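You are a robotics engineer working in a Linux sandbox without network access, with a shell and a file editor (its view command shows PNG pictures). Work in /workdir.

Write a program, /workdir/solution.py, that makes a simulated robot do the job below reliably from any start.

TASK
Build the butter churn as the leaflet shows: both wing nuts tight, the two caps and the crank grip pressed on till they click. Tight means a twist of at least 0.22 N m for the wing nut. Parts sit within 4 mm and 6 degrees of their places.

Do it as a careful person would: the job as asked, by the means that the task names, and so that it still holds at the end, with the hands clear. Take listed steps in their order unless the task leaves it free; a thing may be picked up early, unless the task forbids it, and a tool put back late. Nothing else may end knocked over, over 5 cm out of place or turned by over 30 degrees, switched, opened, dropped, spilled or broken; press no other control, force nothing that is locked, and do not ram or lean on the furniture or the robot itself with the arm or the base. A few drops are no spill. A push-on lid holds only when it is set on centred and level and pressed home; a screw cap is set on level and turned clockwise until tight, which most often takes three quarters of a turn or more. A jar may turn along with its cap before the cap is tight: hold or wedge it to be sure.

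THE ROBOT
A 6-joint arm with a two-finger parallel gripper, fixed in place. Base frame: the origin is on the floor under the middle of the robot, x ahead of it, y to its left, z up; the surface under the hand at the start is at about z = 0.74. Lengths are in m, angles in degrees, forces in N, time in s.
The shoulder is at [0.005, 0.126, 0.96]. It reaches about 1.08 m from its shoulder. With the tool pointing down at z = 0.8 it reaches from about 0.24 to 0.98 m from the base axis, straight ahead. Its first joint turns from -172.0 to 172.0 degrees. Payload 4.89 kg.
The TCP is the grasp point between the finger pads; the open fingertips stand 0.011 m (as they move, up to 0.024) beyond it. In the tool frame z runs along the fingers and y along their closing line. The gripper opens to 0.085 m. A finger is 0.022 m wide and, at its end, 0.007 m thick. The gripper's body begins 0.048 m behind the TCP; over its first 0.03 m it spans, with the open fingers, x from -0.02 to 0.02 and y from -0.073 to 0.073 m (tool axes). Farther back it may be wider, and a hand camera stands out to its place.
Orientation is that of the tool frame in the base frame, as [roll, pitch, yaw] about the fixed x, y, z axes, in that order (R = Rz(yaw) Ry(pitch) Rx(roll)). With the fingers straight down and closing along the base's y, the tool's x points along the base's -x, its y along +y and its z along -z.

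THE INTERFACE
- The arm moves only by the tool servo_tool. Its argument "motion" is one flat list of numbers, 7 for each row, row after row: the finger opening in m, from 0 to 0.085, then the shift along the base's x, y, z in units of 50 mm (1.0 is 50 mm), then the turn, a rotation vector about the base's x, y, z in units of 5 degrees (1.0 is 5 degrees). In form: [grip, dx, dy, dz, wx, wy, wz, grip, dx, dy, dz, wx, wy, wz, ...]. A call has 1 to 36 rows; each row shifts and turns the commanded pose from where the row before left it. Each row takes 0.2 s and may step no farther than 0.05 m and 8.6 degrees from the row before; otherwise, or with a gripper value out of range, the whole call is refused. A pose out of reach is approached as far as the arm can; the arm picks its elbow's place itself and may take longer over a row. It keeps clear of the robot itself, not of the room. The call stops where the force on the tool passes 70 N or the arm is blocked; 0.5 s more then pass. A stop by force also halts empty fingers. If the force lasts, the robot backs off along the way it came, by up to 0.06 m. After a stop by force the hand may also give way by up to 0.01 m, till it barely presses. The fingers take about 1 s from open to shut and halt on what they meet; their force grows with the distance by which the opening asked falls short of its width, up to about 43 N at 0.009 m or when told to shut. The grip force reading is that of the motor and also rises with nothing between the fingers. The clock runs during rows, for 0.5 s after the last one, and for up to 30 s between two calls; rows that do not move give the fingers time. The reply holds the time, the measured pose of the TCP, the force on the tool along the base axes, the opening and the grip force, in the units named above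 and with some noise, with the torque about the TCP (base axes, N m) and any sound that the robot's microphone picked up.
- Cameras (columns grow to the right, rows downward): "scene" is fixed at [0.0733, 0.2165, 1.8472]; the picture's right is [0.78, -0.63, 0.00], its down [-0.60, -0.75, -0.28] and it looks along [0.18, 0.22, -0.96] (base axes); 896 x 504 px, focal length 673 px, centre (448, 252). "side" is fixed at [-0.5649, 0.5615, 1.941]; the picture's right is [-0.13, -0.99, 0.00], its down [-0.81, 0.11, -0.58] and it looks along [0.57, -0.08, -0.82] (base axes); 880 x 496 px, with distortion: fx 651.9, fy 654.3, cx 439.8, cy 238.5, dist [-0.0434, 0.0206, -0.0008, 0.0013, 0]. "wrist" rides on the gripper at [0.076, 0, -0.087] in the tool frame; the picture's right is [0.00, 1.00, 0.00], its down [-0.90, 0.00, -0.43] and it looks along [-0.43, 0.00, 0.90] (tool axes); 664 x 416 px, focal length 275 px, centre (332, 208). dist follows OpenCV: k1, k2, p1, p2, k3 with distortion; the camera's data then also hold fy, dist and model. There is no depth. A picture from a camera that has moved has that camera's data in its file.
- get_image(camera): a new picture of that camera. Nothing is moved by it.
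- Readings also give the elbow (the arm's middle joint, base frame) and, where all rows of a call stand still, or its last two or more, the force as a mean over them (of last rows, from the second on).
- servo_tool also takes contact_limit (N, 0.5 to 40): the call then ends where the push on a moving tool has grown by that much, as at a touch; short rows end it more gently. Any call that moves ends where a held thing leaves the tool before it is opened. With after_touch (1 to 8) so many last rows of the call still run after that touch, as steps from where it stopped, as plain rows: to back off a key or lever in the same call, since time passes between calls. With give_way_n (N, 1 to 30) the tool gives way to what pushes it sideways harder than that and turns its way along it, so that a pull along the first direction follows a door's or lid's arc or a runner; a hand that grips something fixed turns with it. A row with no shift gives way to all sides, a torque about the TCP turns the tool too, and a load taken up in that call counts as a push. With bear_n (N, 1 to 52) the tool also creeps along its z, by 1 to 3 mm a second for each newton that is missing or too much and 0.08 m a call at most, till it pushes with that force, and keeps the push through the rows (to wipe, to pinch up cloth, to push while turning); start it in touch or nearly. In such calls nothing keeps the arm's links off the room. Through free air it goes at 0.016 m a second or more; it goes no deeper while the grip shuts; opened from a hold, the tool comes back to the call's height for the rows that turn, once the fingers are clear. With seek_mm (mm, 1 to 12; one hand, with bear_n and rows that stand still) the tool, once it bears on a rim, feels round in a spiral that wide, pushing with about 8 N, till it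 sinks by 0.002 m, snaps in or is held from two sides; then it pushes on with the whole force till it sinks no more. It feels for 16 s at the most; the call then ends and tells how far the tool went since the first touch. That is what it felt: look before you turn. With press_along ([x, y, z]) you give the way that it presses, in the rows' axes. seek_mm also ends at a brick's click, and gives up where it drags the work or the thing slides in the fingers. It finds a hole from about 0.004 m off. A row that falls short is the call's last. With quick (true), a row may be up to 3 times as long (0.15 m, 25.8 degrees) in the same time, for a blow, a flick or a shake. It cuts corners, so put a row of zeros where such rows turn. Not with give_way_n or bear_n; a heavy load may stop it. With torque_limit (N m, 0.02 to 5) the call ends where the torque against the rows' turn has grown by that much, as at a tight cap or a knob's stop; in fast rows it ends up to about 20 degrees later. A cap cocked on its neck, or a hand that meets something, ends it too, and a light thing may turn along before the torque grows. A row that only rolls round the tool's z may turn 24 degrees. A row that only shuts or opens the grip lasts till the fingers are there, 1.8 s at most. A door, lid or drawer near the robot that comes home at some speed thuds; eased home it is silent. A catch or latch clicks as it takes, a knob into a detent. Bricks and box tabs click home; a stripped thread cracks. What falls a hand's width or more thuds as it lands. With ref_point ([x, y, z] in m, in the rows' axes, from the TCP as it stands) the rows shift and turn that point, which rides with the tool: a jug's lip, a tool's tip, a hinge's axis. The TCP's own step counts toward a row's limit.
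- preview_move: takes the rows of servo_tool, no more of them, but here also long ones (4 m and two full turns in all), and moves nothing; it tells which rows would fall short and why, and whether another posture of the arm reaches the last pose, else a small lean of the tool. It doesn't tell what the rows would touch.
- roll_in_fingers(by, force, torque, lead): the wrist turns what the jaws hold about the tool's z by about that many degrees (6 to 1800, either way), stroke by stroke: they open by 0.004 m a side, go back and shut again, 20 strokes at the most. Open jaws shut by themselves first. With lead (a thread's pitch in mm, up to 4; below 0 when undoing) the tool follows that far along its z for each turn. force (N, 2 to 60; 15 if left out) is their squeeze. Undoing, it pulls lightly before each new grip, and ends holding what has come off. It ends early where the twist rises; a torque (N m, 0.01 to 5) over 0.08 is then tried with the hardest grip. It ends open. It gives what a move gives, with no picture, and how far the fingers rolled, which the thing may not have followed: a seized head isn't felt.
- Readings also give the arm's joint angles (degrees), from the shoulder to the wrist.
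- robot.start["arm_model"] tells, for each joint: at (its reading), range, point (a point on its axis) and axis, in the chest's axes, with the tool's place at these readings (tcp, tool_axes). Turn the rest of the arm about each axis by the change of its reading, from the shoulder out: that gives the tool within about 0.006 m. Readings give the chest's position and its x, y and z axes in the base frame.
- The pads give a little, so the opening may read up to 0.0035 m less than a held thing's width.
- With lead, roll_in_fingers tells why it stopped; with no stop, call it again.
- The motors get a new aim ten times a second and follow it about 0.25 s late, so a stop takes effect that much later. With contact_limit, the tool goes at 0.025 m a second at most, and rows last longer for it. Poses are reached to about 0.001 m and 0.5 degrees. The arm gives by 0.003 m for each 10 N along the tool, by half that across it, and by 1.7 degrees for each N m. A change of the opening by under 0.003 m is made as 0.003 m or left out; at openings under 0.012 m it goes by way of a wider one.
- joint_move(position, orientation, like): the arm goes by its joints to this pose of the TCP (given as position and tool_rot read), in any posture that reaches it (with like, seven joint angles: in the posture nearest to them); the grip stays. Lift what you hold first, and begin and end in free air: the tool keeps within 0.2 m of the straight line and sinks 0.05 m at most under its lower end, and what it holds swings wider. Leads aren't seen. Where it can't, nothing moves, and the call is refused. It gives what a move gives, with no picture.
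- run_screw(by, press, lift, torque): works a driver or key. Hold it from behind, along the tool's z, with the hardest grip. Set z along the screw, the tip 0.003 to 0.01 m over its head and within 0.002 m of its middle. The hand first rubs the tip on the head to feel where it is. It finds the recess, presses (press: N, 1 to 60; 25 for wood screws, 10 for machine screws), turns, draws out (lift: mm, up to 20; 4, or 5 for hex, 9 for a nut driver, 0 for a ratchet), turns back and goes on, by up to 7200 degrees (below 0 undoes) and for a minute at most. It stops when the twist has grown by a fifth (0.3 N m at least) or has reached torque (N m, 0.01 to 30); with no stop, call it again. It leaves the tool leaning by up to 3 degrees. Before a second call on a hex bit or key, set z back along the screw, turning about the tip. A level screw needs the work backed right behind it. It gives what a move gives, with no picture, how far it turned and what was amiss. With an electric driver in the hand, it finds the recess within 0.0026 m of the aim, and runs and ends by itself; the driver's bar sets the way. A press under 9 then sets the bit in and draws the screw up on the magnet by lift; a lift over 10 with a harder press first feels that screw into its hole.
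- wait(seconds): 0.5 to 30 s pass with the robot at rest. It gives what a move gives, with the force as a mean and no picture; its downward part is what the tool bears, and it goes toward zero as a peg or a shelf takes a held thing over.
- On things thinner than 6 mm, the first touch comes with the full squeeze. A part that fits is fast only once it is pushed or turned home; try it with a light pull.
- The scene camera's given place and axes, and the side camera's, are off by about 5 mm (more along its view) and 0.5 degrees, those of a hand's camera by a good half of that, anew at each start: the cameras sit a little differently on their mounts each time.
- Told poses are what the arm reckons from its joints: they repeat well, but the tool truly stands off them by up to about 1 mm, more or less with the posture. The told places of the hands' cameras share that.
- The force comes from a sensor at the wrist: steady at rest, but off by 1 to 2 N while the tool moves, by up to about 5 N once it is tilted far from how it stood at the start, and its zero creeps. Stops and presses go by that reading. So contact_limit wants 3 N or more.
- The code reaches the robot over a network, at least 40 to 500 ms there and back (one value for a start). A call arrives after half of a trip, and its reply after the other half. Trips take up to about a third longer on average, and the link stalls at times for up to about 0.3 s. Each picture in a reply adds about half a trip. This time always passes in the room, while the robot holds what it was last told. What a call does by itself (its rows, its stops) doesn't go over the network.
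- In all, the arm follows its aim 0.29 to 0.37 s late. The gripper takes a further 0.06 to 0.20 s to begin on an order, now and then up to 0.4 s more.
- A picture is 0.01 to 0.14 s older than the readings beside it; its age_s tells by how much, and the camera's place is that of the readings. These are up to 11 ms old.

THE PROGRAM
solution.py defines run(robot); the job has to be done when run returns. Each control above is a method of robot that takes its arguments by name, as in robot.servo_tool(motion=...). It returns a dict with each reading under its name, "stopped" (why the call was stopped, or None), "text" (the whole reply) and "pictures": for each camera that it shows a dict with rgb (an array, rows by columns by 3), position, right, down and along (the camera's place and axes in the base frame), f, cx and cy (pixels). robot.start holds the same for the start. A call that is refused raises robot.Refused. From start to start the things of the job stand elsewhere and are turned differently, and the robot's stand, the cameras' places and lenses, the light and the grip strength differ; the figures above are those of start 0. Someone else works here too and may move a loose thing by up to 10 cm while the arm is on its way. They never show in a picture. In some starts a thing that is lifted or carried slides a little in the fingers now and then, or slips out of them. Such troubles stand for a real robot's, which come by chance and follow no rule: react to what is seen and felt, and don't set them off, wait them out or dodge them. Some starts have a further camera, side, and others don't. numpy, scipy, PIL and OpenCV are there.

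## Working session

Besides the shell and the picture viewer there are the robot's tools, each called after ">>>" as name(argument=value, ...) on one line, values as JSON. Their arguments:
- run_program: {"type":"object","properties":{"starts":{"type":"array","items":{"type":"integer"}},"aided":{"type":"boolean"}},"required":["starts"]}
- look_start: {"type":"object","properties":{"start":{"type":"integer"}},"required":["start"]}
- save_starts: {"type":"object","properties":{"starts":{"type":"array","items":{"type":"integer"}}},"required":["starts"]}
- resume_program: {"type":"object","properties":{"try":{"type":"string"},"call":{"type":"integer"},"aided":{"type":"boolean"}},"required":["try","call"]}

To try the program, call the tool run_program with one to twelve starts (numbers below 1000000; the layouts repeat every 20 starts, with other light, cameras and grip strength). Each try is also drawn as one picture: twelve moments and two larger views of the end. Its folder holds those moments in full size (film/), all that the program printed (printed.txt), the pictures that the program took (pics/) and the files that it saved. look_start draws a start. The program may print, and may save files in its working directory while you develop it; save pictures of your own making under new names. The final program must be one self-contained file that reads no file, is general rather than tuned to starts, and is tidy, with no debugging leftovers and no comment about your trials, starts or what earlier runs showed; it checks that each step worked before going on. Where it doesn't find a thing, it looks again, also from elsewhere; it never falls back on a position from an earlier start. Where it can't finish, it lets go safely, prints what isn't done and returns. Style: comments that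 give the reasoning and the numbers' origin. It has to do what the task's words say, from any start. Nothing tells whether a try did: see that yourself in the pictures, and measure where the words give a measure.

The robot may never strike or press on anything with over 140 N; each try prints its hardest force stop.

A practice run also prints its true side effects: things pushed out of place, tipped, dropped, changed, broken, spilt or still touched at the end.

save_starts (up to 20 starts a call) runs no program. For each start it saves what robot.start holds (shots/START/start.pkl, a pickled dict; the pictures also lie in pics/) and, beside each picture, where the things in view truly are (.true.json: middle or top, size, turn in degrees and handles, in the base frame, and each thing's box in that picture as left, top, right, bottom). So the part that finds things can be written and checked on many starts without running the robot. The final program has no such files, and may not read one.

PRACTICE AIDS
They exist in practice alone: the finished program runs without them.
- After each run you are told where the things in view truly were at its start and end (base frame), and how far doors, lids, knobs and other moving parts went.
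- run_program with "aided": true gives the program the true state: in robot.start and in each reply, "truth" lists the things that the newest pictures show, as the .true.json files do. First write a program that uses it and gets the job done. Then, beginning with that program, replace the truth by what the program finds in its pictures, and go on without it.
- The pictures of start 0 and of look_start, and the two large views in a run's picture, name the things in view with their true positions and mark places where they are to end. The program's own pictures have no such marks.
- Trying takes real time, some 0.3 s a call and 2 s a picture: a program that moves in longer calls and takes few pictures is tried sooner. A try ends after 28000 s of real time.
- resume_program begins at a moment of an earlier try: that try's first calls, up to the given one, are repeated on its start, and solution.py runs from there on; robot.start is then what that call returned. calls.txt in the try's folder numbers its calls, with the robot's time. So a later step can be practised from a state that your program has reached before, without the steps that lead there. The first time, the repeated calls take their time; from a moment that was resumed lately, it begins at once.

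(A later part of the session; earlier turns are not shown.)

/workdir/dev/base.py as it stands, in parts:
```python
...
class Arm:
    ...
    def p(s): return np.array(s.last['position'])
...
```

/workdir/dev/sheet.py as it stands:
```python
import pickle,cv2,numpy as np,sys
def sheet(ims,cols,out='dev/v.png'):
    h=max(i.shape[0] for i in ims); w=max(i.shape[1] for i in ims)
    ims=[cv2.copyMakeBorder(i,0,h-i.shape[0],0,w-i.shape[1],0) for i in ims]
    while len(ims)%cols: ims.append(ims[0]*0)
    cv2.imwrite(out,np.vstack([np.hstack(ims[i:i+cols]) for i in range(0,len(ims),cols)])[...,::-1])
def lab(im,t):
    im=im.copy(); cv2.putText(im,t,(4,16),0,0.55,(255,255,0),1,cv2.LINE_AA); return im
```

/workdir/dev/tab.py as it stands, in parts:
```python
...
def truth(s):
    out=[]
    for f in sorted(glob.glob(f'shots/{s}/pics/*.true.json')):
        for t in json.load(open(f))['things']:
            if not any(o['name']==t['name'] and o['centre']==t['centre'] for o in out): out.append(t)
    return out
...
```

View /workdir/dev/v.png

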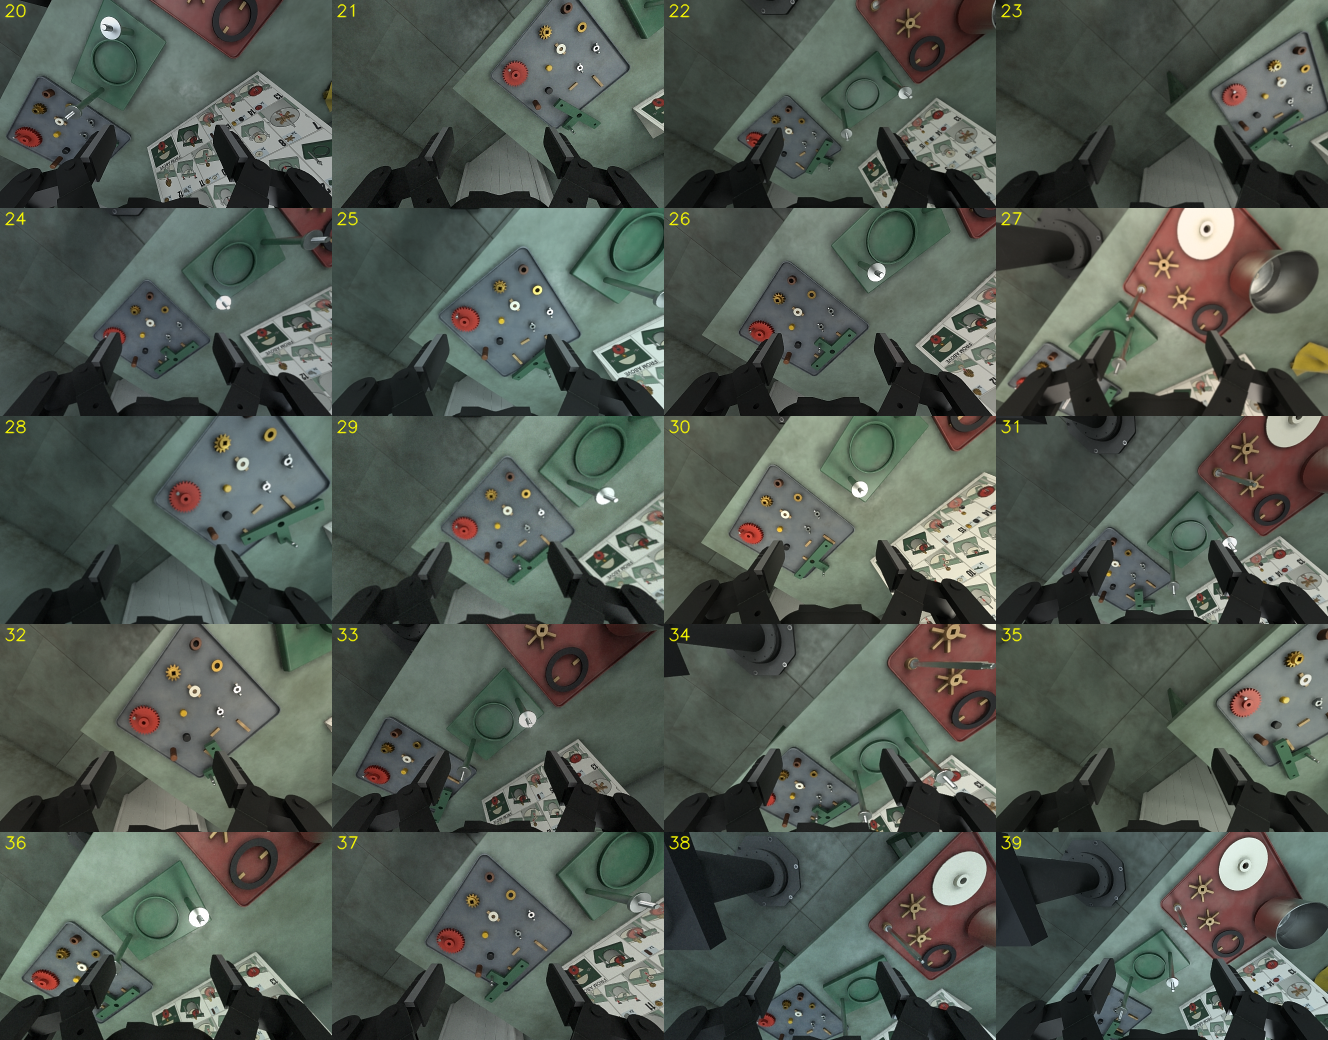

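```bash
cd /workdir; mkdir -p src; cat > src/1_geometry.py <<'E'
"""Builds the butter churn of the leaflet, guided by the wrist camera and the wrist's force sensor.

Every part is modelled as a stack of flat slabs. A part is found by matching the model's outline and
colour to pictures from above, and measured by fitting the model's edges to closer pictures. It is
measured again in the fingers, brought onto its seat under a force limit, and looked at once more
after the hand has let go.

Lengths are in mm, angles in degrees, forces in N. A pose is a 4 x 4 matrix. The "hand" frame is the
tool frame turned upright: origin at the TCP, z up along the fingers, y along their closing line and
x the way the wrist camera looks (the hand's "heading").
"""
import cv2
import numpy as np
from numpy.linalg import inv, norm
from scipy.spatial.transform import Rotation


class Trouble(Exception):
    """A step did not work; the message says how."""


# ---------------------------------------------------------------------------------------- geometry

def frame(place=(0, 0, 0), turn=(0, 0, 0)):
    """The pose with this origin and this rotation vector."""
    pose = np.eye(4)
    pose[:3, :3] = Rotation.from_rotvec(turn, degrees=True).as_matrix()
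    pose[:3, 3] = place
    return pose


def at(x=0.0, y=0.0, z=0.0, yaw=0.0):
    return frame((x, y, z), (0, 0, yaw))


def apply(pose, points):
    return np.asarray(points, float) @ pose[:3, :3].T + pose[:3, 3]


def turn_of(pose):
    return Rotation.from_matrix(pose[:3, :3]).as_rotvec(degrees=True)


def yaw_of(pose):
    return np.degrees(np.arctan2(pose[1, 0] - pose[0, 1], pose[0, 0] + pose[1, 1]))


def tilt_of(pose):
    return np.degrees(np.arccos(min(pose[2, 2], 1.0)))


def level(pose):
    return at(*pose[:3, 3], yaw_of(pose))


def wrap(angle, period=360.0):
    return (angle + period / 2) % period - period / 2


def bearing(point):
    return np.degrees(np.arctan2(point[1], point[0]))


def towards(angle):
    return np.array([np.cos(np.radians(angle)), np.sin(np.radians(angle))])

E
cat > dev/survey0.py <<'E'
import pickle
FLIP=frame(turn=(0,180,0))
def reading(r):
    T=np.eye(4); T[:3,:3]=Rotation.from_euler('xyz',r['tool_rot'],degrees=True).as_matrix(); T[:3,3]=np.array(r['position'])*1000; return T@FLIP
def run(robot):
    last=robot.start; pics=[]
    def go(x,y,z,h):
        nonlocal last
        d=np.array([x-60,y]); m=np.hypot(np.sqrt(805**2-(z-718)**2)+100,134)
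        if norm(d)>m: x,y=d*m/norm(d)+[60,0]
        T=reading(last); d=np.array([x,y,z])-T[:3,3]; w=turn_of(at(yaw=h)@inv(T))
        n=int(max(1,np.ceil(norm(d)/45),np.ceil(norm(w)/8)))
        last=robot.servo_tool(motion=[float(v) for v in [.085,*(d/n/50),*(w/n/5)]*n+[.085,0,0,0,0,0,0]])
    def snap():
        r=robot.get_image(camera='wrist'); pics.append((r['pictures']['wrist'],{k:v for k,v in last.items() if k not in('pictures','truth')},r.get('truth')))
    c=robot.start['pictures']['scene']; p=np.array(c['position']); a=np.array(c['along']); aim=(p+a*(0.74-p[2])/a[2])[:2]*1000
    go(*reading(last)[:2,3],1050,0)
    go(*aim,1050,bearing(aim)); snap()
    T=[t for t in robot.start['truth']+pics[0][2] if t['name']=='churn stand'][0]
    S=at(T['centre'][0]*1000,T['centre'][1]*1000,0,T['yaw'])
    for x,y in [(0,0),(-220,-120),(-380,-60),(-380,80),(-220,100),(220,100),(380,80),(380,-80),(220,-140)]:
        go(*apply(S,[x,y,0])[:2],1020,T['yaw']+90); snap()
    pickle.dump((pics,{k:v for k,v in robot.start.items() if k!='pictures'},robot.start['pictures']['wrist']),open('pics.pkl','wb'))
    import os; print(os.getcwd(), os.path.exists('/workdir/dev/base.py'))
E
cat src/1_geometry.py dev/survey0.py > solution.py
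```

```text
(no output)
```

>>> run_program(starts=[1,2,3,7,8,11], aided=true)

```text
start 1: the program ran to its end; ended at 31 s after 21 calls; force stops 0; side effects: none; picture: runs/010_start1/film.png
truly, at the start (base frame, m): churn stand middle [0.343, 0.44, 0.83], turned -44.0 degrees; rubber seat middle [0.248, 0.658, 0.754], turned -42.0 degrees; churn pot middle [0.133, 0.757, 0.796], turned -42.0 degrees; square shaft middle [0.136, 0.483, 0.83], turned -42.0 degrees; wooden dasher middle [0.084, 0.544, 0.754], turned -42.0 degrees; wooden dasher middle [0.172, 0.581, 0.754], turned -42.0 degrees; wooden spacer middle [0.41, 0.19, 0.754], turned -40.0 degrees; splash lid middle [0.023, 0.641, 0.754], turned -42.0 degrees; churn bridge middle [0.74, 0.284, 0.776], turned 59.0 degrees; flanged bush middle [0.452, 0.24, 0.75], turned -40.0 degrees; small gear middle [0.464, 0.145, 0.756], turned -40.0 degrees; thrust washer middle [0.506, 0.195, 0.754], turned -40.0 degrees; crank wheel middle [0.577, 0.07, 0.761], turned -40.0 degrees; wing nut middle [0.504, 0.294, 0.753], turned 30.0 degrees; wing nut middle [0.558, 0.262, 0.753], turned 30.0 degrees; shaft cap middle [0.559, 0.17, 0.751], turned -40.0 degrees
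truly, at the end (base frame, m): churn stand middle [0.343, 0.44, 0.83], turned -44.0 degrees; rubber seat middle [0.248, 0.658, 0.754], turned -42.0 degrees; churn pot middle [0.133, 0.757, 0.796], turned -42.0 degrees; square shaft middle [0.136, 0.483, 0.83], turned -42.0 degrees; wooden dasher middle [0.084, 0.544, 0.754], turned -42.0 degrees; wooden dasher middle [0.172, 0.581, 0.754], turned -42.0 degrees; wooden spacer middle [0.41, 0.19, 0.754], turned -40.0 degrees; splash lid middle [0.023, 0.641, 0.754], turned -42.0 degrees; churn bridge middle [0.74, 0.284, 0.776], turned 59.0 degrees; flanged bush middle [0.452, 0.24, 0.75], turned -40.0 degrees; small gear middle [0.464, 0.145, 0.756], turned -40.0 degrees; thrust washer middle [0.506, 0.195, 0.754], turned -40.0 degrees; crank wheel middle [0.577, 0.07, 0.761], turned -40.0 degrees; wing nut middle [0.504, 0.294, 0.753], turned 30.0 degrees; wing nut middle [0.558, 0.262, 0.753], turned 30.0 degrees; shaft cap middle [0.559, 0.17, 0.751], turned -40.0 degrees
/workdir/runs/010_start1 True

start 2: the program ran to its end; ended at 26 s after 21 calls; force stops 0; side effects: none; picture: runs/010_start2/film.png
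truly, at the start (base frame, m): churn stand middle [0.55, 0.506, 0.83], turned -48.0 degrees; rubber seat middle [0.426, 0.688, 0.754], turned -45.0 degrees; churn pot middle [0.315, 0.792, 0.796], turned -45.0 degrees; square shaft middle [0.306, 0.518, 0.83], turned -45.0 degrees; wooden dasher middle [0.257, 0.582, 0.754], turned -45.0 degrees; wooden dasher middle [0.346, 0.615, 0.754], turned -45.0 degrees; wooden spacer middle [0.607, 0.254, 0.754], turned -51.0 degrees; splash lid middle [0.2, 0.681, 0.754], turned -45.0 degrees; churn bridge middle [0.849, 0.371, 0.777], turned 152.0 degrees; flanged bush middle [0.657, 0.295, 0.75], turned -51.0 degrees; small gear middle [0.652, 0.2, 0.756], turned -51.0 degrees; thrust washer middle [0.702, 0.241, 0.754], turned -51.0 degrees; crank wheel middle [0.749, 0.105, 0.761], turned -51.0 degrees; wing nut middle [0.719, 0.339, 0.753], turned 19.0 degrees; wing nut middle [0.766, 0.297, 0.753], turned 19.0 degrees; shaft cap middle [0.75, 0.206, 0.751], turned -51.0 degrees
truly, at the end (base frame, m): churn stand middle [0.55, 0.506, 0.83], turned -48.0 degrees; rubber seat middle [0.426, 0.688, 0.754], turned -45.0 degrees; churn pot middle [0.315, 0.792, 0.796], turned -45.0 degrees; square shaft middle [0.306, 0.518, 0.83], turned -45.0 degrees; wooden dasher middle [0.257, 0.582, 0.754], turned -45.0 degrees; wooden dasher middle [0.346, 0.615, 0.754], turned -45.0 degrees; wooden spacer middle [0.607, 0.254, 0.754], turned -51.0 degrees; splash lid middle [0.2, 0.681, 0.754], turned -45.0 degrees; churn bridge middle [0.849, 0.371, 0.777], turned 152.0 degrees; flanged bush middle [0.657, 0.295, 0.75], turned -51.0 degrees; small gear middle [0.652, 0.2, 0.756], turned -51.0 degrees; thrust washer middle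 [0.702, 0.241, 0.754], turned -51.0 degrees; crank wheel middle [0.749, 0.105, 0.761], turned -51.0 degrees; wing nut middle [0.719, 0.339, 0.753], turned 19.0 degrees; wing nut middle [0.766, 0.297, 0.753], turned 19.0 degrees; shaft cap middle [0.75, 0.206, 0.751], turned -51.0 degrees
/workdir/runs/010_start2 True

start 3: the program ran to its end; ended at 31 s after 21 calls; force stops 0; side effects: none; picture: runs/010_start3/film.png
truly, at the start (base frame, m): churn stand middle [0.474, 0.486, 0.83], turned -49.0 degrees; rubber seat middle [0.397, 0.726, 0.754], turned -43.0 degrees; churn pot middle [0.254, 0.824, 0.796], turned 136.0 degrees; square shaft middle [0.281, 0.553, 0.83], turned -43.0 degrees; wooden dasher middle [0.23, 0.616, 0.754], turned -43.0 degrees; wooden dasher middle [0.319, 0.651, 0.754], turned -43.0 degrees; wooden spacer middle [0.557, 0.317, 0.754], turned -52.0 degrees; splash lid middle [0.171, 0.713, 0.754], turned -43.0 degrees; churn bridge middle [0.855, 0.362, 0.777], turned 142.0 degrees; flanged bush middle [0.609, 0.357, 0.75], turned -52.0 degrees; small gear middle [0.6, 0.262, 0.756], turned -52.0 degrees; thrust washer middle [0.652, 0.302, 0.754], turned -52.0 degrees; crank wheel middle [0.695, 0.164, 0.761], turned -52.0 degrees; wing nut middle [0.671, 0.399, 0.753], turned 18.0 degrees; wing nut middle [0.717, 0.356, 0.753], turned 18.0 degrees; shaft cap middle [0.698, 0.266, 0.751], turned -52.0 degrees
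truly, at the end (base frame, m): churn stand middle [0.474, 0.486, 0.83], turned -49.0 degrees; rubber seat middle [0.397, 0.726, 0.754], turned -43.0 degrees; churn pot middle [0.254, 0.824, 0.796], turned 136.0 degrees; square shaft middle [0.281, 0.553, 0.83], turned -43.0 degrees; wooden dasher middle [0.23, 0.616, 0.754], turned -43.0 degrees; wooden dasher middle [0.319, 0.651, 0.754], turned -43.0 degrees; wooden spacer middle [0.557, 0.317, 0.754], turned -52.0 degrees; splash lid middle [0.171, 0.713, 0.754], turned -43.0 degrees; churn bridge middle [0.855, 0.362, 0.777], turned 142.0 degrees; flanged bush middle [0.609, 0.357, 0.75], turned -52.0 degrees; small gear middle [0.6, 0.262, 0.756], turned -52.0 degrees; thrust washer middle [0.652, 0.302, 0.754], turned -52.0 degrees; crank wheel middle [0.695, 0.164, 0.761], turned -52.0 degrees; wing nut middle [0.671, 0.399, 0.753], turned 18.0 degrees; wing nut middle [0.717, 0.356, 0.753], turned 18.0 degrees; shaft cap middle [0.698, 0.266, 0.751], turned -52.0 degrees
/workdir/runs/010_start3 True

start 7: the program ran to its end; ended at 24 s after 21 calls; force stops 0; side effects: none; picture: runs/010_start7/film.png
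truly, at the start (base frame, m): churn stand middle [0.263, 0.489, 0.83], turned -50.0 degrees; rubber seat middle [0.188, 0.774, 0.754], turned -36.0 degrees; churn pot middle [0.062, 0.86, 0.796], turned -36.0 degrees; square shaft middle [0.096, 0.588, 0.83], turned -36.0 degrees; wooden dasher middle [0.037, 0.643, 0.754], turned -36.0 degrees; wooden dasher middle [0.12, 0.69, 0.754], turned -36.0 degrees; wooden spacer middle [0.323, 0.282, 0.754], turned -48.0 degrees; splash lid middle [-0.034, 0.732, 0.754], turned -36.0 degrees; churn bridge middle [0.577, 0.429, 0.777], turned 150.0 degrees; flanged bush middle [0.371, 0.325, 0.75], turned -48.0 degrees; small gear middle [0.369, 0.23, 0.756], turned -48.0 degrees; thrust washer middle [0.418, 0.273, 0.754], turned -48.0 degrees; crank wheel middle [0.47, 0.139, 0.761], turned -48.0 degrees; wing nut middle [0.431, 0.371, 0.753], turned 22.0 degrees; wing nut middle [0.479, 0.331, 0.753], turned 22.0 degrees; shaft cap middle [0.467, 0.24, 0.751], turned -48.0 degrees
truly, at the end (base frame, m): churn stand middle [0.263, 0.489, 0.83], turned -50.0 degrees; rubber seat middle [0.188, 0.774, 0.754], turned -36.0 degrees; churn pot middle [0.062, 0.86, 0.796], turned -36.0 degrees; square shaft middle [0.096, 0.588, 0.83], turned -36.0 degrees; wooden dasher middle [0.037, 0.643, 0.754], turned -36.0 degrees; wooden dasher middle [0.12, 0.69, 0.754], turned -36.0 degrees; wooden spacer middle [0.323, 0.282, 0.754], turned -48.0 degrees; splash lid middle [-0.034, 0.732, 0.754], turned -36.0 degrees; churn bridge middle [0.577, 0.429, 0.777], turned 150.0 degrees; flanged bush middle [0.371, 0.325, 0.75], turned -48.0 degrees; small gear middle [0.369, 0.23, 0.756], turned -48.0 degrees; thrust washer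 middle [0.418, 0.273, 0.754], turned -48.0 degrees; crank wheel middle [0.47, 0.139, 0.761], turned -48.0 degrees; wing nut middle [0.431, 0.371, 0.753], turned 22.0 degrees; wing nut middle [0.479, 0.331, 0.753], turned 22.0 degrees; shaft cap middle [0.467, 0.24, 0.751], turned -48.0 degrees
/workdir/runs/010_start7 True

start 8: the program ran to its end; ended at 32 s after 21 calls; force stops 0; side effects: none; picture: runs/010_start8/film.png
truly, at the start (base frame, m): churn stand middle [0.278, 0.528, 0.83], turned -50.0 degrees; rubber seat middle [0.214, 0.759, 0.754], turned -45.0 degrees; churn pot middle [0.095, 0.878, 0.796], turned 180.0 degrees; square shaft middle [0.094, 0.589, 0.83], turned -45.0 degrees; wooden dasher middle [0.045, 0.653, 0.754], turned -45.0 degrees; wooden dasher middle [0.134, 0.686, 0.754], turned -45.0 degrees; wooden spacer middle [0.395, 0.275, 0.754], turned -38.0 degrees; splash lid middle [-0.012, 0.752, 0.754], turned -45.0 degrees; churn bridge middle [0.657, 0.428, 0.777], turned 122.0 degrees; flanged bush middle [0.434, 0.326, 0.75], turned -38.0 degrees; small gear middle [0.45, 0.232, 0.756], turned -38.0 degrees; thrust washer middle [0.49, 0.284, 0.754], turned -38.0 degrees; crank wheel middle [0.566, 0.161, 0.761], turned -38.0 degrees; wing nut middle [0.484, 0.383, 0.753], turned 32.0 degrees; wing nut middle [0.539, 0.353, 0.753], turned 32.0 degrees; shaft cap middle [0.544, 0.261, 0.751], turned -38.0 degrees
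truly, at the end (base frame, m): churn stand middle [0.278, 0.528, 0.83], turned -50.0 degrees; rubber seat middle [0.214, 0.759, 0.754], turned -45.0 degrees; churn pot middle [0.095, 0.878, 0.796], turned 180.0 degrees; square shaft middle [0.094, 0.589, 0.83], turned -45.0 degrees; wooden dasher middle [0.045, 0.653, 0.754], turned -45.0 degrees; wooden dasher middle [0.134, 0.686, 0.754], turned -45.0 degrees; wooden spacer middle [0.395, 0.275, 0.754], turned -38.0 degrees; splash lid middle [-0.012, 0.752, 0.754], turned -45.0 degrees; churn bridge middle [0.657, 0.428, 0.777], turned 122.0 degrees; flanged bush middle [0.434, 0.326, 0.75], turned -38.0 degrees; small gear middle [0.45, 0.232, 0.756], turned -38.0 degrees; thrust washer middle [0.49, 0.284, 0.754], turned -38.0 degrees; crank wheel middle [0.566, 0.161, 0.761], turned -38.0 degrees; wing nut middle [0.484, 0.383, 0.753], turned 32.0 degrees; wing nut middle [0.539, 0.353, 0.753], turned 32.0 degrees; shaft cap middle [0.544, 0.261, 0.751], turned -38.0 degrees
/workdir/runs/010_start8 True

start 11: the program ran to its end; ended at 28 s after 21 calls; force stops 0; side effects: none; picture: runs/010_start11/film.png
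truly, at the start (base frame, m): churn stand middle [0.457, 0.49, 0.83], turned -41.0 degrees; rubber seat middle [0.375, 0.728, 0.754], turned -40.0 degrees; churn pot middle [0.256, 0.823, 0.796], turned -40.0 degrees; square shaft middle [0.269, 0.549, 0.83], turned -40.0 degrees; wooden dasher middle [0.215, 0.609, 0.754], turned -40.0 degrees; wooden dasher middle [0.301, 0.649, 0.754], turned -40.0 degrees; wooden spacer middle [0.486, 0.245, 0.754], turned -47.0 degrees; splash lid middle [0.15, 0.703, 0.754], turned -40.0 degrees; churn bridge middle [0.807, 0.338, 0.774], turned 177.0 degrees; flanged bush middle [0.534, 0.29, 0.75], turned -47.0 degrees; small gear middle [0.534, 0.194, 0.756], turned -47.0 degrees; thrust washer middle [0.582, 0.239, 0.754], turned -47.0 degrees; crank wheel middle [0.638, 0.106, 0.761], turned -47.0 degrees; wing nut middle [0.592, 0.338, 0.753], turned 23.0 degrees; wing nut middle [0.642, 0.299, 0.753], turned 23.0 degrees; shaft cap middle [0.632, 0.208, 0.751], turned -47.0 degrees
truly, at the end (base frame, m): churn stand middle [0.457, 0.49, 0.83], turned -41.0 degrees; rubber seat middle [0.375, 0.728, 0.754], turned -40.0 degrees; churn pot middle [0.256, 0.823, 0.796], turned -40.0 degrees; square shaft middle [0.269, 0.549, 0.83], turned -40.0 degrees; wooden dasher middle [0.215, 0.609, 0.754], turned -40.0 degrees; wooden dasher middle [0.301, 0.649, 0.754], turned -40.0 degrees; wooden spacer middle [0.486, 0.245, 0.754], turned -47.0 degrees; splash lid middle [0.15, 0.703, 0.754], turned -40.0 degrees; churn bridge middle [0.807, 0.338, 0.774], turned 177.0 degrees; flanged bush middle [0.534, 0.29, 0.75], turned -47.0 degrees; small gear middle [0.534, 0.194, 0.756], turned -47.0 degrees; thrust washer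 middle [0.582, 0.239, 0.754], turned -47.0 degrees; crank wheel middle [0.638, 0.106, 0.761], turned -47.0 degrees; wing nut middle [0.592, 0.338, 0.753], turned 23.0 degrees; wing nut middle [0.642, 0.299, 0.753], turned 23.0 degrees; shaft cap middle [0.632, 0.208, 0.751], turned -47.0 degrees
/workdir/runs/010_start11 True
```

```bash
cd /workdir
python3 -c "
import sys; sys.path.insert(0,'dev')
from sheet import *
p=pickle.load(open('runs/010_start11/pics.pkl','rb'))[0]
sheet([p[i][0]['rgb'] for i in (0,2,4,6,7,9)],2)"
```

```text
(no output)
```

View /workdir/dev/v.png

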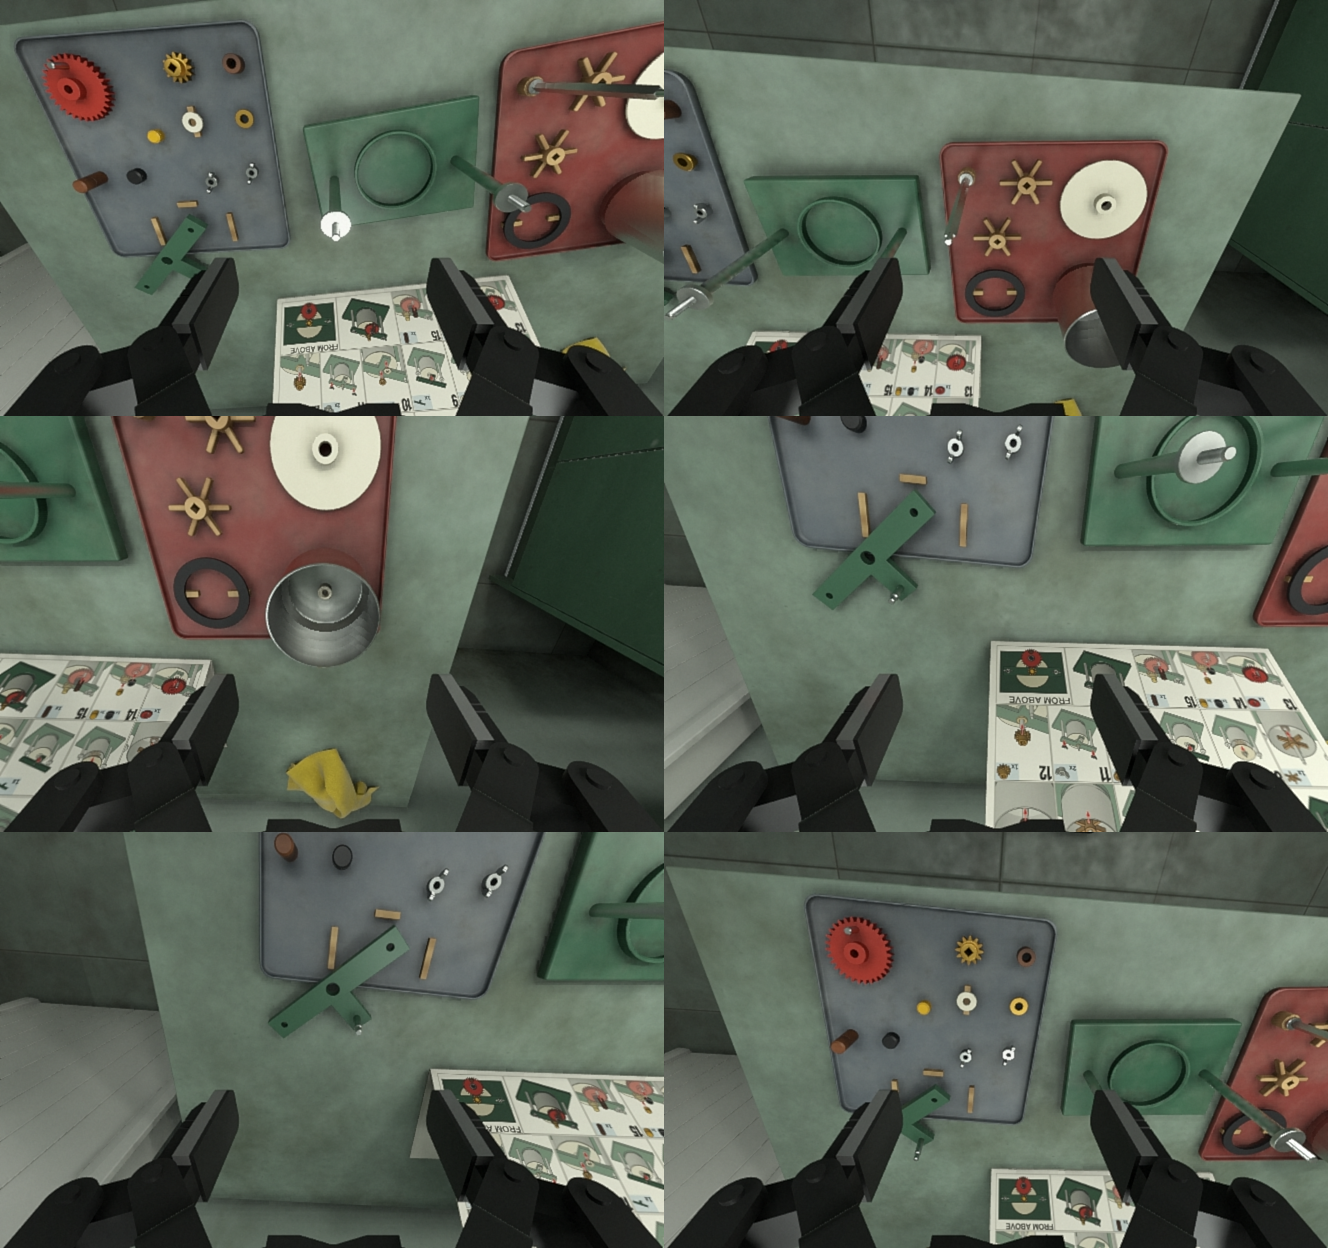

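```bash
cd /workdir; cat > src/2_shapes.py <<'E'
# ------------------------------------------------------------------------------------------ shapes

def circle(radius, x=0.0, y=0.0):
    return np.array([x, y]) + radius * towards(np.arange(0, 360, 360 / 72)).T


def box(width, length, x=0.0, y=0.0):
    return np.array([x, y]) + np.array([[1, 1], [-1, 1], [-1, -1], [1, -1]]) * [width / 2, length / 2]


def diamond(side):
    return side / np.sqrt(2) * towards(np.arange(0, 360, 90)).T


def star(count, flank, root=()):
    """Outline of `count` teeth, one on the x axis. `flank`: (radius, width) of a tooth, root to tip."""
    tooth = [(r, -w / 2) for r, w in flank] + [(r, w / 2) for r, w in flank[::-1]] + list(root)
    tooth = np.c_[tooth, np.zeros(len(tooth))]
    return np.vstack([apply(at(yaw=360 * i / count), tooth)[:, :2] for i in range(count)])


class Slab:
    """An upright prism from `bottom` to `top`, with a counter-clockwise outline and through holes."""
    CELL = 0.25     # of the map of distances to the outline; finer than a pixel at the closest view
    MARGIN = 12.0   # of that map round the outline

    def __init__(self, bottom, top, outline, *holes, colour=None):
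        self.bottom, self.top, self.colour = bottom, top, colour
        self.loops = [outline] + [hole[::-1] for hole in holes]
        self.corner = outline.min(0) - self.MARGIN
        columns, rows = ((np.ptp(outline, axis=0) + 2 * self.MARGIN) / self.CELL).astype(int)
        solid = np.zeros((rows, columns), np.uint8)
        cv2.fillPoly(solid, [np.int32((loop - self.corner) / self.CELL * 16) for loop in self.loops], 1, shift=4)
        self.distances = self.CELL * (cv2.distanceTransform(1 - solid, cv2.DIST_L2, 5)
                                      - cv2.distanceTransform(solid, cv2.DIST_L2, 5))
        self.rim, self.tangents = (np.vstack(part) for part in zip(*map(self._sample, self.loops)))

    @staticmethod
    def _sample(loop):
        """Evenly spread points of a loop (1.2 mm apart, fewer on long loops) and its direction there."""
        sides = np.roll(loop, -1, 0) - loop
        lengths = norm(sides, axis=1)
        ends = np.cumsum(lengths)
        count = int(np.clip(ends[-1] / 1.2, 16, 200 if len(loop) < 100 else 400))
        along = (np.arange(count) + 0.5) * ends[-1] / count
        side = np.searchsorted(ends, along)
        tangents = sides[side] / lengths[side, None]
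        return loop[side] + tangents * (along - ends[side] + lengths[side])[:, None], tangents

    def distance(self, points):
        """How far points lie outside the cross-section (negative inside), at most about MARGIN."""
        cell = np.rint((points[..., :2] - self.corner) / self.CELL).astype(int)
        rows, columns = self.distances.shape
        return self.distances[np.clip(cell[..., 1], 0, rows - 1), np.clip(cell[..., 0], 0, columns - 1)]

    def edges(self, eye):
        """Points, directions and weights of the edges that face `eye`."""
        flat = np.c_[self.tangents, np.zeros(len(self.rim))]
        outward = np.c_[flat[:, 1], -flat[:, 0]]
        facing = np.sum(outward * (eye[:2] - self.rim), 1) > 0
        # Contact shadows blur a lower rim, so it counts for less.
        found = [(np.c_[self.rim, np.full(len(flat), self.top)], flat, 1.0),
                 (np.c_[self.rim, np.full(len(flat), self.bottom)][facing], flat[facing], 0.4)]
        count = min(int((self.top - self.bottom - 1) / 1.5), 40)
        heights = np.linspace(self.bottom, self.top, count + 2)[1:-1]
        # Upright edges show where the outline turns away from the eye; on teeth they are too crowded.
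        outline = self.loops[0]
        sides = np.roll(outline, -1, 0) - outline
        facing = np.sum(np.c_[sides[:, 1], -sides[:, 0]] * (eye[:2] - outline), 1) > 0
        turning = outline[facing != np.roll(facing, 1)]
        if len(turning) <= 4:
            found += [(np.c_[np.tile(xy, (count, 1)), heights], np.tile([0, 0, 1.0], (count, 1)), 1.0)
                      for xy in turning]
        return [(points, directions, np.full(len(points), weight)) for points, directions, weight in found]

    def hides(self, points, eye, slack):
        """Which points are hidden from `eye` by this slab, grown by `slack`."""
        rise = eye[2] - points[:, 2]
        enter = np.clip((self.bottom - slack - points[:, 2]) / rise, 0, 1)
        leave = np.clip((self.top + slack - points[:, 2]) / rise, 0, 1)
        hidden = np.zeros(len(points), bool)
        near = leave > enter
        if near.any():
            rays = (eye - points[near])[:, :2]
            longest = (norm(rays, axis=1) * (leave - enter)[near]).max()
            steps = np.linspace(0, 1, int(longest / np.clip(-self.distances.min(), 0.7, 3)) + 2)
            share = enter[near, None] + (leave - enter)[near, None] * steps
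            hidden[near] = self.distance(points[near, None, :2] + share[..., None] * rays[:, None]).min(1) < slack
        return hidden


class Shape:
    """A part, its origin in the middle of its underside. It looks the same after a turn by `period`."""

    def __init__(self, name, period, *slabs):
        self.name, self.period, self.slabs = name, period, slabs
        self.height = max(slab.top for slab in slabs)
        self.radius = max(norm(slab.loops[0], axis=1).max() for slab in slabs)

    def hides(self, points, eye, slack):
        return np.any([slab.hides(points, eye, slack) for slab in self.slabs], 0)

    def edges(self, eye):
        """Points, directions and weights of the edges that can be seen from `eye`."""
        points, directions, weights = (np.concatenate(part) for part in
                                       zip(*(edge for slab in self.slabs for edge in slab.edges(eye))))
        seen = ~self.hides(points, eye, -0.4)   # shrunk, or an edge would be hidden by its own slab
        return points[seen], directions[seen], weights[seen]

    def clearance(self, points):
        """How far points stay from the part, at most about Slab.MARGIN."""
        return np.min([np.maximum(slab.distance(points), points[:, 2] - slab.top) for slab in self.slabs], 0)


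# Sizes as measured with the wrist camera; colours (RGB) as it sees the top faces in neutral light.
GREEN, WOOD, BRASS, CREAM = (62, 108, 76), (185, 150, 90), (190, 150, 50), (222, 224, 200)
RED, BLACK, STEEL = (178, 55, 45), (42, 42, 44), (200, 200, 200)
ROUND = 0.0          # the period of a part that looks the same at any turn
POST_X = 85.0        # the stand's posts, and the bridge's end holes, from the middle
AXLE_Y = -52.5       # the crank wheel's axle on the bridge
CRANK_Y = -25.9      # the crank pin on the wheel

STAND = Shape("stand", 180,
              Slab(0, 20, box(230, 160), colour=GREEN),
              Slab(20, 31, circle(56), circle(52.7)),
              *(Slab(bottom, top, circle(radius, x)) for x in (-POST_X, POST_X)
                for bottom, top, radius in ((20, 152.5, 6.7), (152.5, 156, 14.7), (156, 179.5, 3.9))))
SEAT = Shape("rubber seat", ROUND, Slab(0, 5, circle(50.1), circle(35.7), colour=BLACK))
POT = Shape("pot", ROUND,
            Slab(16, 105, circle(57.9), circle(56.3)),
            Slab(0, 16, circle(51.5), circle(49.5)),
            Slab(6, 17.5, circle(9), circle(3.9)))
SHAFT = Shape("shaft", 90,
              Slab(0, 10, circle(3.5)), Slab(10, 14, circle(9)),
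              Slab(14, 163, diamond(8)), Slab(163, 173, circle(3)))
DASHER = Shape("dasher", 180,
               Slab(0, 11.5, star(6, [(11.7, 5.3), (35.5, 5.3)]), circle(8), colour=WOOD),
               Slab(0, 20, circle(12), diamond(8), colour=WOOD))
SPACER = Shape("spacer", ROUND, Slab(0, 20, circle(10.85), circle(5.8), colour=(110, 72, 45)))
LID = Shape("splash lid", ROUND,
            Slab(6, 9, circle(60), circle(8), colour=CREAM),
            Slab(0, 21.3, circle(13.4), circle(6.9)))
BRIDGE = Shape("bridge", 360,
               Slab(0, 12, np.array([[101.75, 15.85], [-101.75, 15.85], [-101.75, -15.85], [-14.9, -15.85],
                                     [-14.9, -66.4], [14.9, -66.4], [14.9, -15.85], [101.75, -15.85]]),
                    circle(8.73), circle(4.5, POST_X), circle(4.5, -POST_X), colour=GREEN),
               Slab(12, 40, circle(4.9, 0, AXLE_Y)), Slab(40, 50, circle(3.9, 0, AXLE_Y)))
WASHER = Shape("thrust washer", ROUND, Slab(0, 4, circle(13), circle(5.2), colour=CREAM))
BUSH = Shape("flanged bush", ROUND,
             Slab(0, 9, circle(8.4), circle(5.8)), Slab(9, 12, circle(11.65), circle(5.8), colour=BRASS))
NUT = Shape("wing nut", 180,
            Slab(0, 11, circle(8.2), circle(3.9), colour=STEEL),
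            Slab(4, 18, box(10, 3.7, 12)), Slab(4, 18, box(10, 3.7, -12)))
GEAR = Shape("small gear", 90,
             Slab(0, 12, star(12, [(11.7, 4.3), (14.4, 3.7), (17.2, 1.6)]), circle(7), colour=BRASS),
             Slab(12, 23.6, circle(9.7), diamond(8.13), colour=BRASS))
WHEEL = Shape("crank wheel", 360,
              Slab(0, 12, star(30, [(34.1, 4.1), (36, 4.0), (39.6, 1.9)]), circle(7), colour=RED),
              Slab(12, 23.7, circle(12.45), circle(4.95), colour=RED),
              Slab(12, 34.3, circle(3.6, 0, CRANK_Y)))
AXLE_CAP = Shape("black cap", ROUND, Slab(0, 14.5, circle(10.7), colour=BLACK))
SHAFT_CAP = Shape("yellow cap", ROUND, Slab(0, 14.5, circle(8.25), colour=(205, 160, 30)))
GRIP = Shape("crank grip", ROUND, Slab(0, 41.5, circle(9.3), colour=(115, 68, 38)))

E
cat > src/3_vision.py <<'E'
# ------------------------------------------------------------------------------------------ vision

TOOL = frame(turn=(0, 180, 0))   # the tool frame in the hand frame
OPEN = 85.0

# The wrist camera in the hand frame, by its drawing; its axes are the picture's right, down and along.
MOUNT = TOOL @ frame((76.33, 0, -86.66), (0, -25.43, 0)) @ at(yaw=90)

# Straight stretches of the fully open hand's outline as this camera sees it, in the tool frame (the
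# -y finger; the other is its mirror image). Measured once from the gripper's pictures.
HAND_OUTLINE = np.array([
    [[-11.18, -42.82, 6.05], [-11.17, -42.76, -24.79]], [[11.15, -48.00, 7.07], [10.99, -42.67, 6.98]],
    [[6.78, -42.31, 9.77], [-4.19, -42.42, 10.03]], [[16.67, -30.80, -47.96], [16.68, -24.24, -55.63]],
    [[10.19, -14.32, -48.92], [10.18, -8.79, -48.92]], [[12.00, -72.96, -48.76], [11.93, -73.98, -41.30]],
    [[7.35, -65.65, -33.60], [7.30, -61.41, -31.96]], [[7.01, -56.03, -22.05], [7.04, -56.02, -12.91]],
    [[10.17, -6.60, -49.27], [10.14, -1.29, -50.67]]])


def finger_length(opening):
    """How far the fingertips stand below the TCP: they swing on links as the hand shuts."""
    return float(np.interp(opening, [0, 20, 30, 45, 60, 85], [23.8, 23.9, 23.3, 21.7, 18.9, 11.0]))


def hand_blocks(opening):
    """The pads, the links behind them and the palm as boxes (low corner, high corner) in the hand frame."""
    tip, half = -finger_length(opening), opening / 2
    blocks = [((-20, -45, 48), (20, 45, 80))]
    for low, high in (((-11, half, tip), (11, half + 7.5, tip + 38)),
                      ((-11, half + 3, tip + 19), (11, half + 15, tip + 38)),
                      ((-14, half, tip + 38), (14, half + 31, 60))):
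        blocks += [(low, high), ((low[0], -high[1], low[2]), (high[0], -low[1], high[2]))]
    return np.array(blocks, float)


def sample(image, pixels):
    """The image's values at any array of pixel positions."""
    flat = pixels.reshape(-1, pixels.shape[-2], 2).astype(np.float32)
    values = cv2.remap(image, flat, None, cv2.INTER_LINEAR, borderMode=cv2.BORDER_REPLICATE)
    return values.reshape(*pixels.shape[:-1], -1)


class View:
    """A wrist picture with the pose of the hand that took it."""

    def __init__(self, picture, hand, mount, opening):
        self.image = cv2.GaussianBlur(picture["rgb"].astype(np.float32), (0, 0), 0.7)
        self.focal = picture["f"]
        self.centre = np.array([picture["cx"], picture["cy"]]) - 0.5
        self.hand, self.mount, self.opening = hand, mount, opening
        self.free = np.zeros(self.image.shape[:2], np.uint8)
        self.free[3:-3, 3:-3] = 1
        for low, high in hand_blocks(opening):
            corners = np.stack(np.meshgrid(*np.c_[low - 0.7, high + 0.7]), -1).reshape(-1, 3)
            cv2.fillConvexPoly(self.free, cv2.convexHull(np.int32(self.project(apply(hand, corners)))), 0)

    @property
    def camera(self):
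        return self.hand @ self.mount

    @property
    def eye(self):
        return self.camera[:3, 3]

    def project(self, points):
        local = apply(inv(self.camera), points)
        return local[..., :2] / np.maximum(local[..., 2:], 1.0) * self.focal + self.centre

    def shows(self, pixels):
        """Which pixels lie in the picture and are not covered by the hand."""
        rows, columns = self.free.shape
        pixels = np.rint(pixels).astype(int)
        return self.free[np.clip(pixels[..., 1], 0, rows - 1), np.clip(pixels[..., 0], 0, columns - 1)] > 0

    def normals(self, points, directions):
        """Pixels of edge points, and the unit normals of their edges in the picture."""
        pixels = self.project(points)
        along = self.project(points + 0.1 * directions) - pixels
        along /= norm(along, axis=1, keepdims=True) + 1e-9
        return pixels, np.c_[along[:, 1], -along[:, 0]]

    def find_edges(self, pixels, normals, reach):
        """Offset and strength of the strongest edge within about `reach` pixels along each normal."""
        steps = np.arange(-reach - 1, reach + 1.01, 0.5)
        line = pixels[:, None] + normals[:, None] * steps[:, None]
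        beside = np.c_[-normals[:, 1], normals[:, 0]][:, None] * 0.7
        profile = sum(sample(self.image, line + k * beside) for k in (-1, 0, 1)) / 3
        slope = norm(profile[:, 2:] - profile[:, :-2], axis=2)
        before, here, after, steps = slope[:, :-2], slope[:, 1:-1], slope[:, 2:], steps[2:-2]
        peaks = here * (here >= before) * (here >= after)
        best = np.arange(len(pixels)), np.argmax(peaks * np.exp(-0.5 * (steps / (0.8 * reach)) ** 2), 1)
        bend = np.minimum(before[best] - 2 * here[best] + after[best], -1e-6)
        return steps[best[1]] + np.clip(0.25 * (before[best] - after[best]) / bend, -0.5, 0.5), peaks[best]


def visible_edges(shape, pose, view, others):
    """The shape's edges (points, directions, weights; base frame) that the view shows past `others`."""
    points, directions, weights = shape.edges(apply(inv(pose), view.eye))
    points, directions = apply(pose, points), directions @ pose[:3, :3].T
    seen = view.shows(view.project(points))
    for other in others:
        if norm(other.pose[:2, 3] - pose[:2, 3]) < other.shape.radius + shape.radius + 150 and seen.any():
            into = inv(other.pose)
            seen[seen] = ~other.shape.hides(apply(into, points[seen]), apply(into, view.eye), 0.3)
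    return points[seen], directions[seen], weights[seen]


def fit(shape, pose, views, spread, others=(), pivot=None, reaches=(5, 3, 2, 2)):
    """Moves `pose` until the shape's edges lie on those in the views.

    `spread` is how far it is thought to be off: along and about the axes of `pivot` (by default its own).
    Returns the pose and the share of the model's edges that the pictures confirm.
    """
    pivot = pose if pivot is None else pivot
    local, step, share = inv(pivot) @ pose, np.zeros(6), 0.0
    prior = 1 / (np.array(spread, float) + 1e-4) ** 2

    def posed(step):
        return pivot @ frame(step[:3], step[3:]) @ local

    for reach in reaches:
        pose, rows = posed(step), []
        for view in views:
            points, directions, weights = visible_edges(shape, pose, view, others)
            if len(points):
                pixels, normals = view.normals(points, directions)
                offsets, strengths = view.find_edges(pixels, normals, reach)
                own = apply(inv(pose), points)
                slopes = [np.sum((view.project(apply(posed(step + 0.01 * axis), own)) - pixels) * normals, 1) / 0.01
                          for axis in np.eye(6)]
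                rows.append(np.c_[np.transpose(slopes), offsets, strengths, weights])
        if not rows:
            return pose, 0.0
        rows = np.vstack(rows)
        slopes, (offsets, strengths, weights) = rows[:, :6], rows[:, 6:].T
        # Picture grain makes slopes of up to 3 grey levels a pixel; from 20 on an edge is as good as any.
        trust = weights * np.clip((strengths - 2) / 18, 0, 1)
        change = np.zeros(6)
        for width in np.geomspace(reach, max(0.3, reach / 8), 5):
            # An edge is good to 0.25 pixel, but neighbours err alike: hence 0.7 pixel for each point.
            weighted = slopes.T * trust / (1 + ((offsets - slopes @ change) / width) ** 2) / 0.7 ** 2
            change = np.linalg.solve(weighted @ slopes + np.diag(prior), weighted @ offsets - prior * step)
        step = step + change
        confirmed = np.clip((strengths - 2) / 4, 0, 1) * np.exp(-0.5 * ((offsets - slopes @ change) / 0.6) ** 2)
        share = np.sum(weights * confirmed) / (np.sum(weights) + 5)
    return posed(step), share


def calibrate(views):
    """The camera's true mount, from where it sees the open hand; it sits about 2 mm off its drawing."""
    # Most views show the light table behind the dark hand, so a high percentile gives a clean outline.
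    grey = np.percentile([view.image.mean(2) for view in views], 70, axis=0).astype(np.float32)
    ends = apply(TOOL, np.vstack([HAND_OUTLINE, HAND_OUTLINE[:, ::-1] * [1, -1, 1]]))
    points = (ends[:, :1] + (ends[:, 1:] - ends[:, :1]) * np.linspace(0, 1, 10)[:, None]).reshape(-1, 3)
    directions = np.repeat(ends[:, 1] - ends[:, 0], 10, 0) / 10
    probe = View({"rgb": views[0].image, "f": views[0].focal, "cx": views[0].centre[0] + 0.5,
                  "cy": views[0].centre[1] + 0.5}, np.eye(4), MOUNT, OPEN)

    def seen_with(step):
        probe.mount = MOUNT @ frame(step[:3], step[3:6])
        return probe.normals(points, directions)

    # The seventh unknown is how far blur shifts a dark-to-light edge, in pixels.
    step, prior = np.zeros(7), 1 / np.array([2.5, 2.5, 2.5, 0.2, 0.2, 0.2, 0.3]) ** 2
    for reach in (24, 16, 10, 6, 3, 2, 2):
        pixels, normals = seen_with(step)
        slopes = np.c_[np.transpose([np.sum((seen_with(step + 0.01 * axis)[0] - pixels) * normals, 1) / 0.01
                                     for axis in np.eye(7)[:6]]), np.ones(len(points))]
        steps = np.arange(-reach, reach + 0.01, 0.25)
        line = pixels[:, None] + normals[:, None] * steps[:, None]
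        rise = np.maximum(sample(grey, line + normals[:, None] / 2) - sample(grey, line - normals[:, None] / 2), 0)[..., 0]
        peak = steps[np.argmax(rise * np.exp(-0.5 * (steps / reach) ** 2), 1)]
        around = rise ** 2 * (abs(steps - peak[:, None]) <= 1.5)
        offsets = around @ steps / (around.sum(1) + 1e-9) - step[6]
        trust = np.clip(rise.max(1) / 8, 0, 1) * (pixels[:, 1] < len(grey) - 4) * (abs(pixels - probe.centre)[:, 0] < 328)
        change = np.zeros(7)
        for width in np.geomspace(reach, max(0.2, reach / 8), 6):
            weighted = slopes.T * trust / (1 + ((offsets - slopes @ change) / width) ** 2) / 0.25 ** 2
            change = np.linalg.solve(weighted @ slopes + np.diag(prior), weighted @ offsets - prior * step)
        step = step + change
    return MOUNT @ frame(step[:3], step[3:6]), np.median(abs(offsets - slopes @ change))

E
cat > dev/lib.py <<'E'
import sys,glob,pickle,time,json; sys.path.insert(0,'/workdir/dev')
for _f in sorted(glob.glob('/workdir/src/[0-9]_*.py')): exec(compile(open(_f).read(),_f,'exec'))
from sheet import sheet,lab
from tab import truth
np.set_printoptions(precision=2,suppress=True,linewidth=170)
def handpose(c,r):
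    T=np.eye(4); T[:3,:3]=Rotation.from_matrix(np.array([c['right'],c['down'],c['along']]).T@MOUNT[:3,:3].T).as_matrix(); T[:3,3]=np.array(r['position'])*1000; return T
def survey(s):
    pics=pickle.load(open(f'/workdir/runs/010_start{s}/pics.pkl','rb'))[0]
    vs=[View(c,handpose(c,r),MOUNT,85) for c,r,_ in pics]
    m,e=calibrate(vs)
    return [View(c,handpose(c,r),m,85) for c,r,_ in pics]
def crop(v,items,size=300,pad=8,gamma=.7,text=''):
    """items: list of (shape,pose,others)"""
    uv=[v.project(visible_edges(sh,p,v,o)[0]) for sh,p,o in items]
    a=np.vstack(uv) if sum(map(len,uv)) else np.array([[0,0],[663,415.]])
    lo=np.clip(a.min(0)-pad,0,[640,400]).astype(int); hi=np.clip(a.max(0)+pad,lo+10,[664,416]).astype(int); s=size/max(hi-lo)
    im=cv2.resize((255*(np.clip(v.image[lo[1]:hi[1],lo[0]:hi[0]],0,255)/255)**gamma).astype(np.uint8),None,fx=s,fy=s,interpolation=cv2.INTER_CUBIC)
    for k,u in enumerate(uv):
        for q in (u-lo+.5)*s-.5: cv2.circle(im,(int(q[0]*16),int(q[1]*16)),10,[(0,255,255),(255,0,255),(255,255,0)][k%3],-1,cv2.LINE_AA,4)
    return lab(im,text)
KIND={'churn stand':STAND,'rubber seat':SEAT,'churn pot':POT,'square shaft':SHAFT,'wooden dasher':DASHER,'wooden spacer':SPACER,'splash lid':LID,'churn bridge':BRIDGE,'flanged bush':BUSH,'small gear':GEAR,'thrust washer':WASHER,'crank wheel':WHEEL,'wing nut':NUT,'shaft cap':SHAFT_CAP}
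def true_poses(s):
    out=[]
    for t in truth(s%20):
        sh=KIND[t['name']]; T=at(t['centre'][0]*1000,t['centre'][1]*1000,t['foot_top_z'][0]*1000,t['yaw'])
        if sh is BRIDGE: T=T@at(0,25.3)
        if sh is WHEEL: out+=[(AXLE_CAP,T@at(-30.6,119.3),0),(GRIP,T@at(27.4,119.4),0)]
        out.append((sh,T,t['tilt']))
    return out
E
cat > dev/t2.py <<'E'
from lib import *
E_,H=pickle.load(open('dev/hand.pkl','rb'))
for s in (1,2,3,7,8,11):
    pics=pickle.load(open(f'/workdir/runs/010_start{s}/pics.pkl','rb'))[0]
    vs=[View(c,handpose(c,r),MOUNT,85) for c,r,_ in pics]
    t=time.time(); m,e=calibrate(vs); d=inv(TOOL)@m@inv(MOUNT)@TOOL
    print(s,(inv(TOOL)@m)[:3,3]-(inv(TOOL)@MOUNT)[:3,3],turn_of(d),round(e,3),H[s],round(time.time()-t,2))
    print('  cam-tcp',np.mean([np.array(c['position'])*1000-apply(handpose(c,r),MOUNT[:3,3]) for c,r,_ in pics],0),np.std([np.array(c['position'])*1000-apply(handpose(c,r),MOUNT[:3,3]) for c,r,_ in pics],0))
v=vs[4]; im=v.image.astype(np.uint8); im[v.free==0,0]=120
sheet([im],1)
E
python3 dev/t2.py
```

```text
1 [-2.4  -0.9   5.93] [-0.29 -0.16  0.11] 0.089 [-3.55 -0.06  3.94  0.03  0.82  0.36 -0.31] 0.09
  cam-tcp [ 1.06  0.93 -0.72] [0.21 0.16 0.27]
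2 [-0.52 -0.61  2.22] [ 0.1  -0.2  -0.07] 0.081 [-0.61 -0.62  2.15  0.12 -0.13 -0.08 -0.01] 0.07
  cam-tcp [ 0.16 -0.96 -0.67] [0.2  0.15 0.17]
3 [ 2.39 -0.56  1.17] [-0.02  0.02 -0.18] 0.079 [ 2.32 -0.67  1.1  -0.04  0.08 -0.22  0.05] 0.07
  cam-tcp [ 1.35  0.11 -0.61] [0.2  0.35 0.29]
7 [ 1.38 -4.6  -2.82] [ 0.02 -0.16  0.35] 0.077 [ 1.34 -4.59 -2.82  0.05 -0.17  0.34  0.  ] 0.07
  cam-tcp [-0.37 -0.92 -0.67] [0.14 0.12 0.25]
8 [-2.32 -1.7  -0.05] [0.38 0.2  0.13] 0.057 [-2.32 -1.73 -0.06  0.38  0.19  0.11  0.09] 0.07
  cam-tcp [-0.65 -0.23 -0.55] [0.18 0.14 0.17]
11 [ 2.95 -0.5  -0.69] [-0.05 -0.17 -0.07] 0.081 [ 2.99 -0.47 -0.65 -0.03 -0.22 -0.07 -0.01] 0.07
  cam-tcp [ 1.37  0.75 -1.  ] [0.15 0.2  0.16]
```

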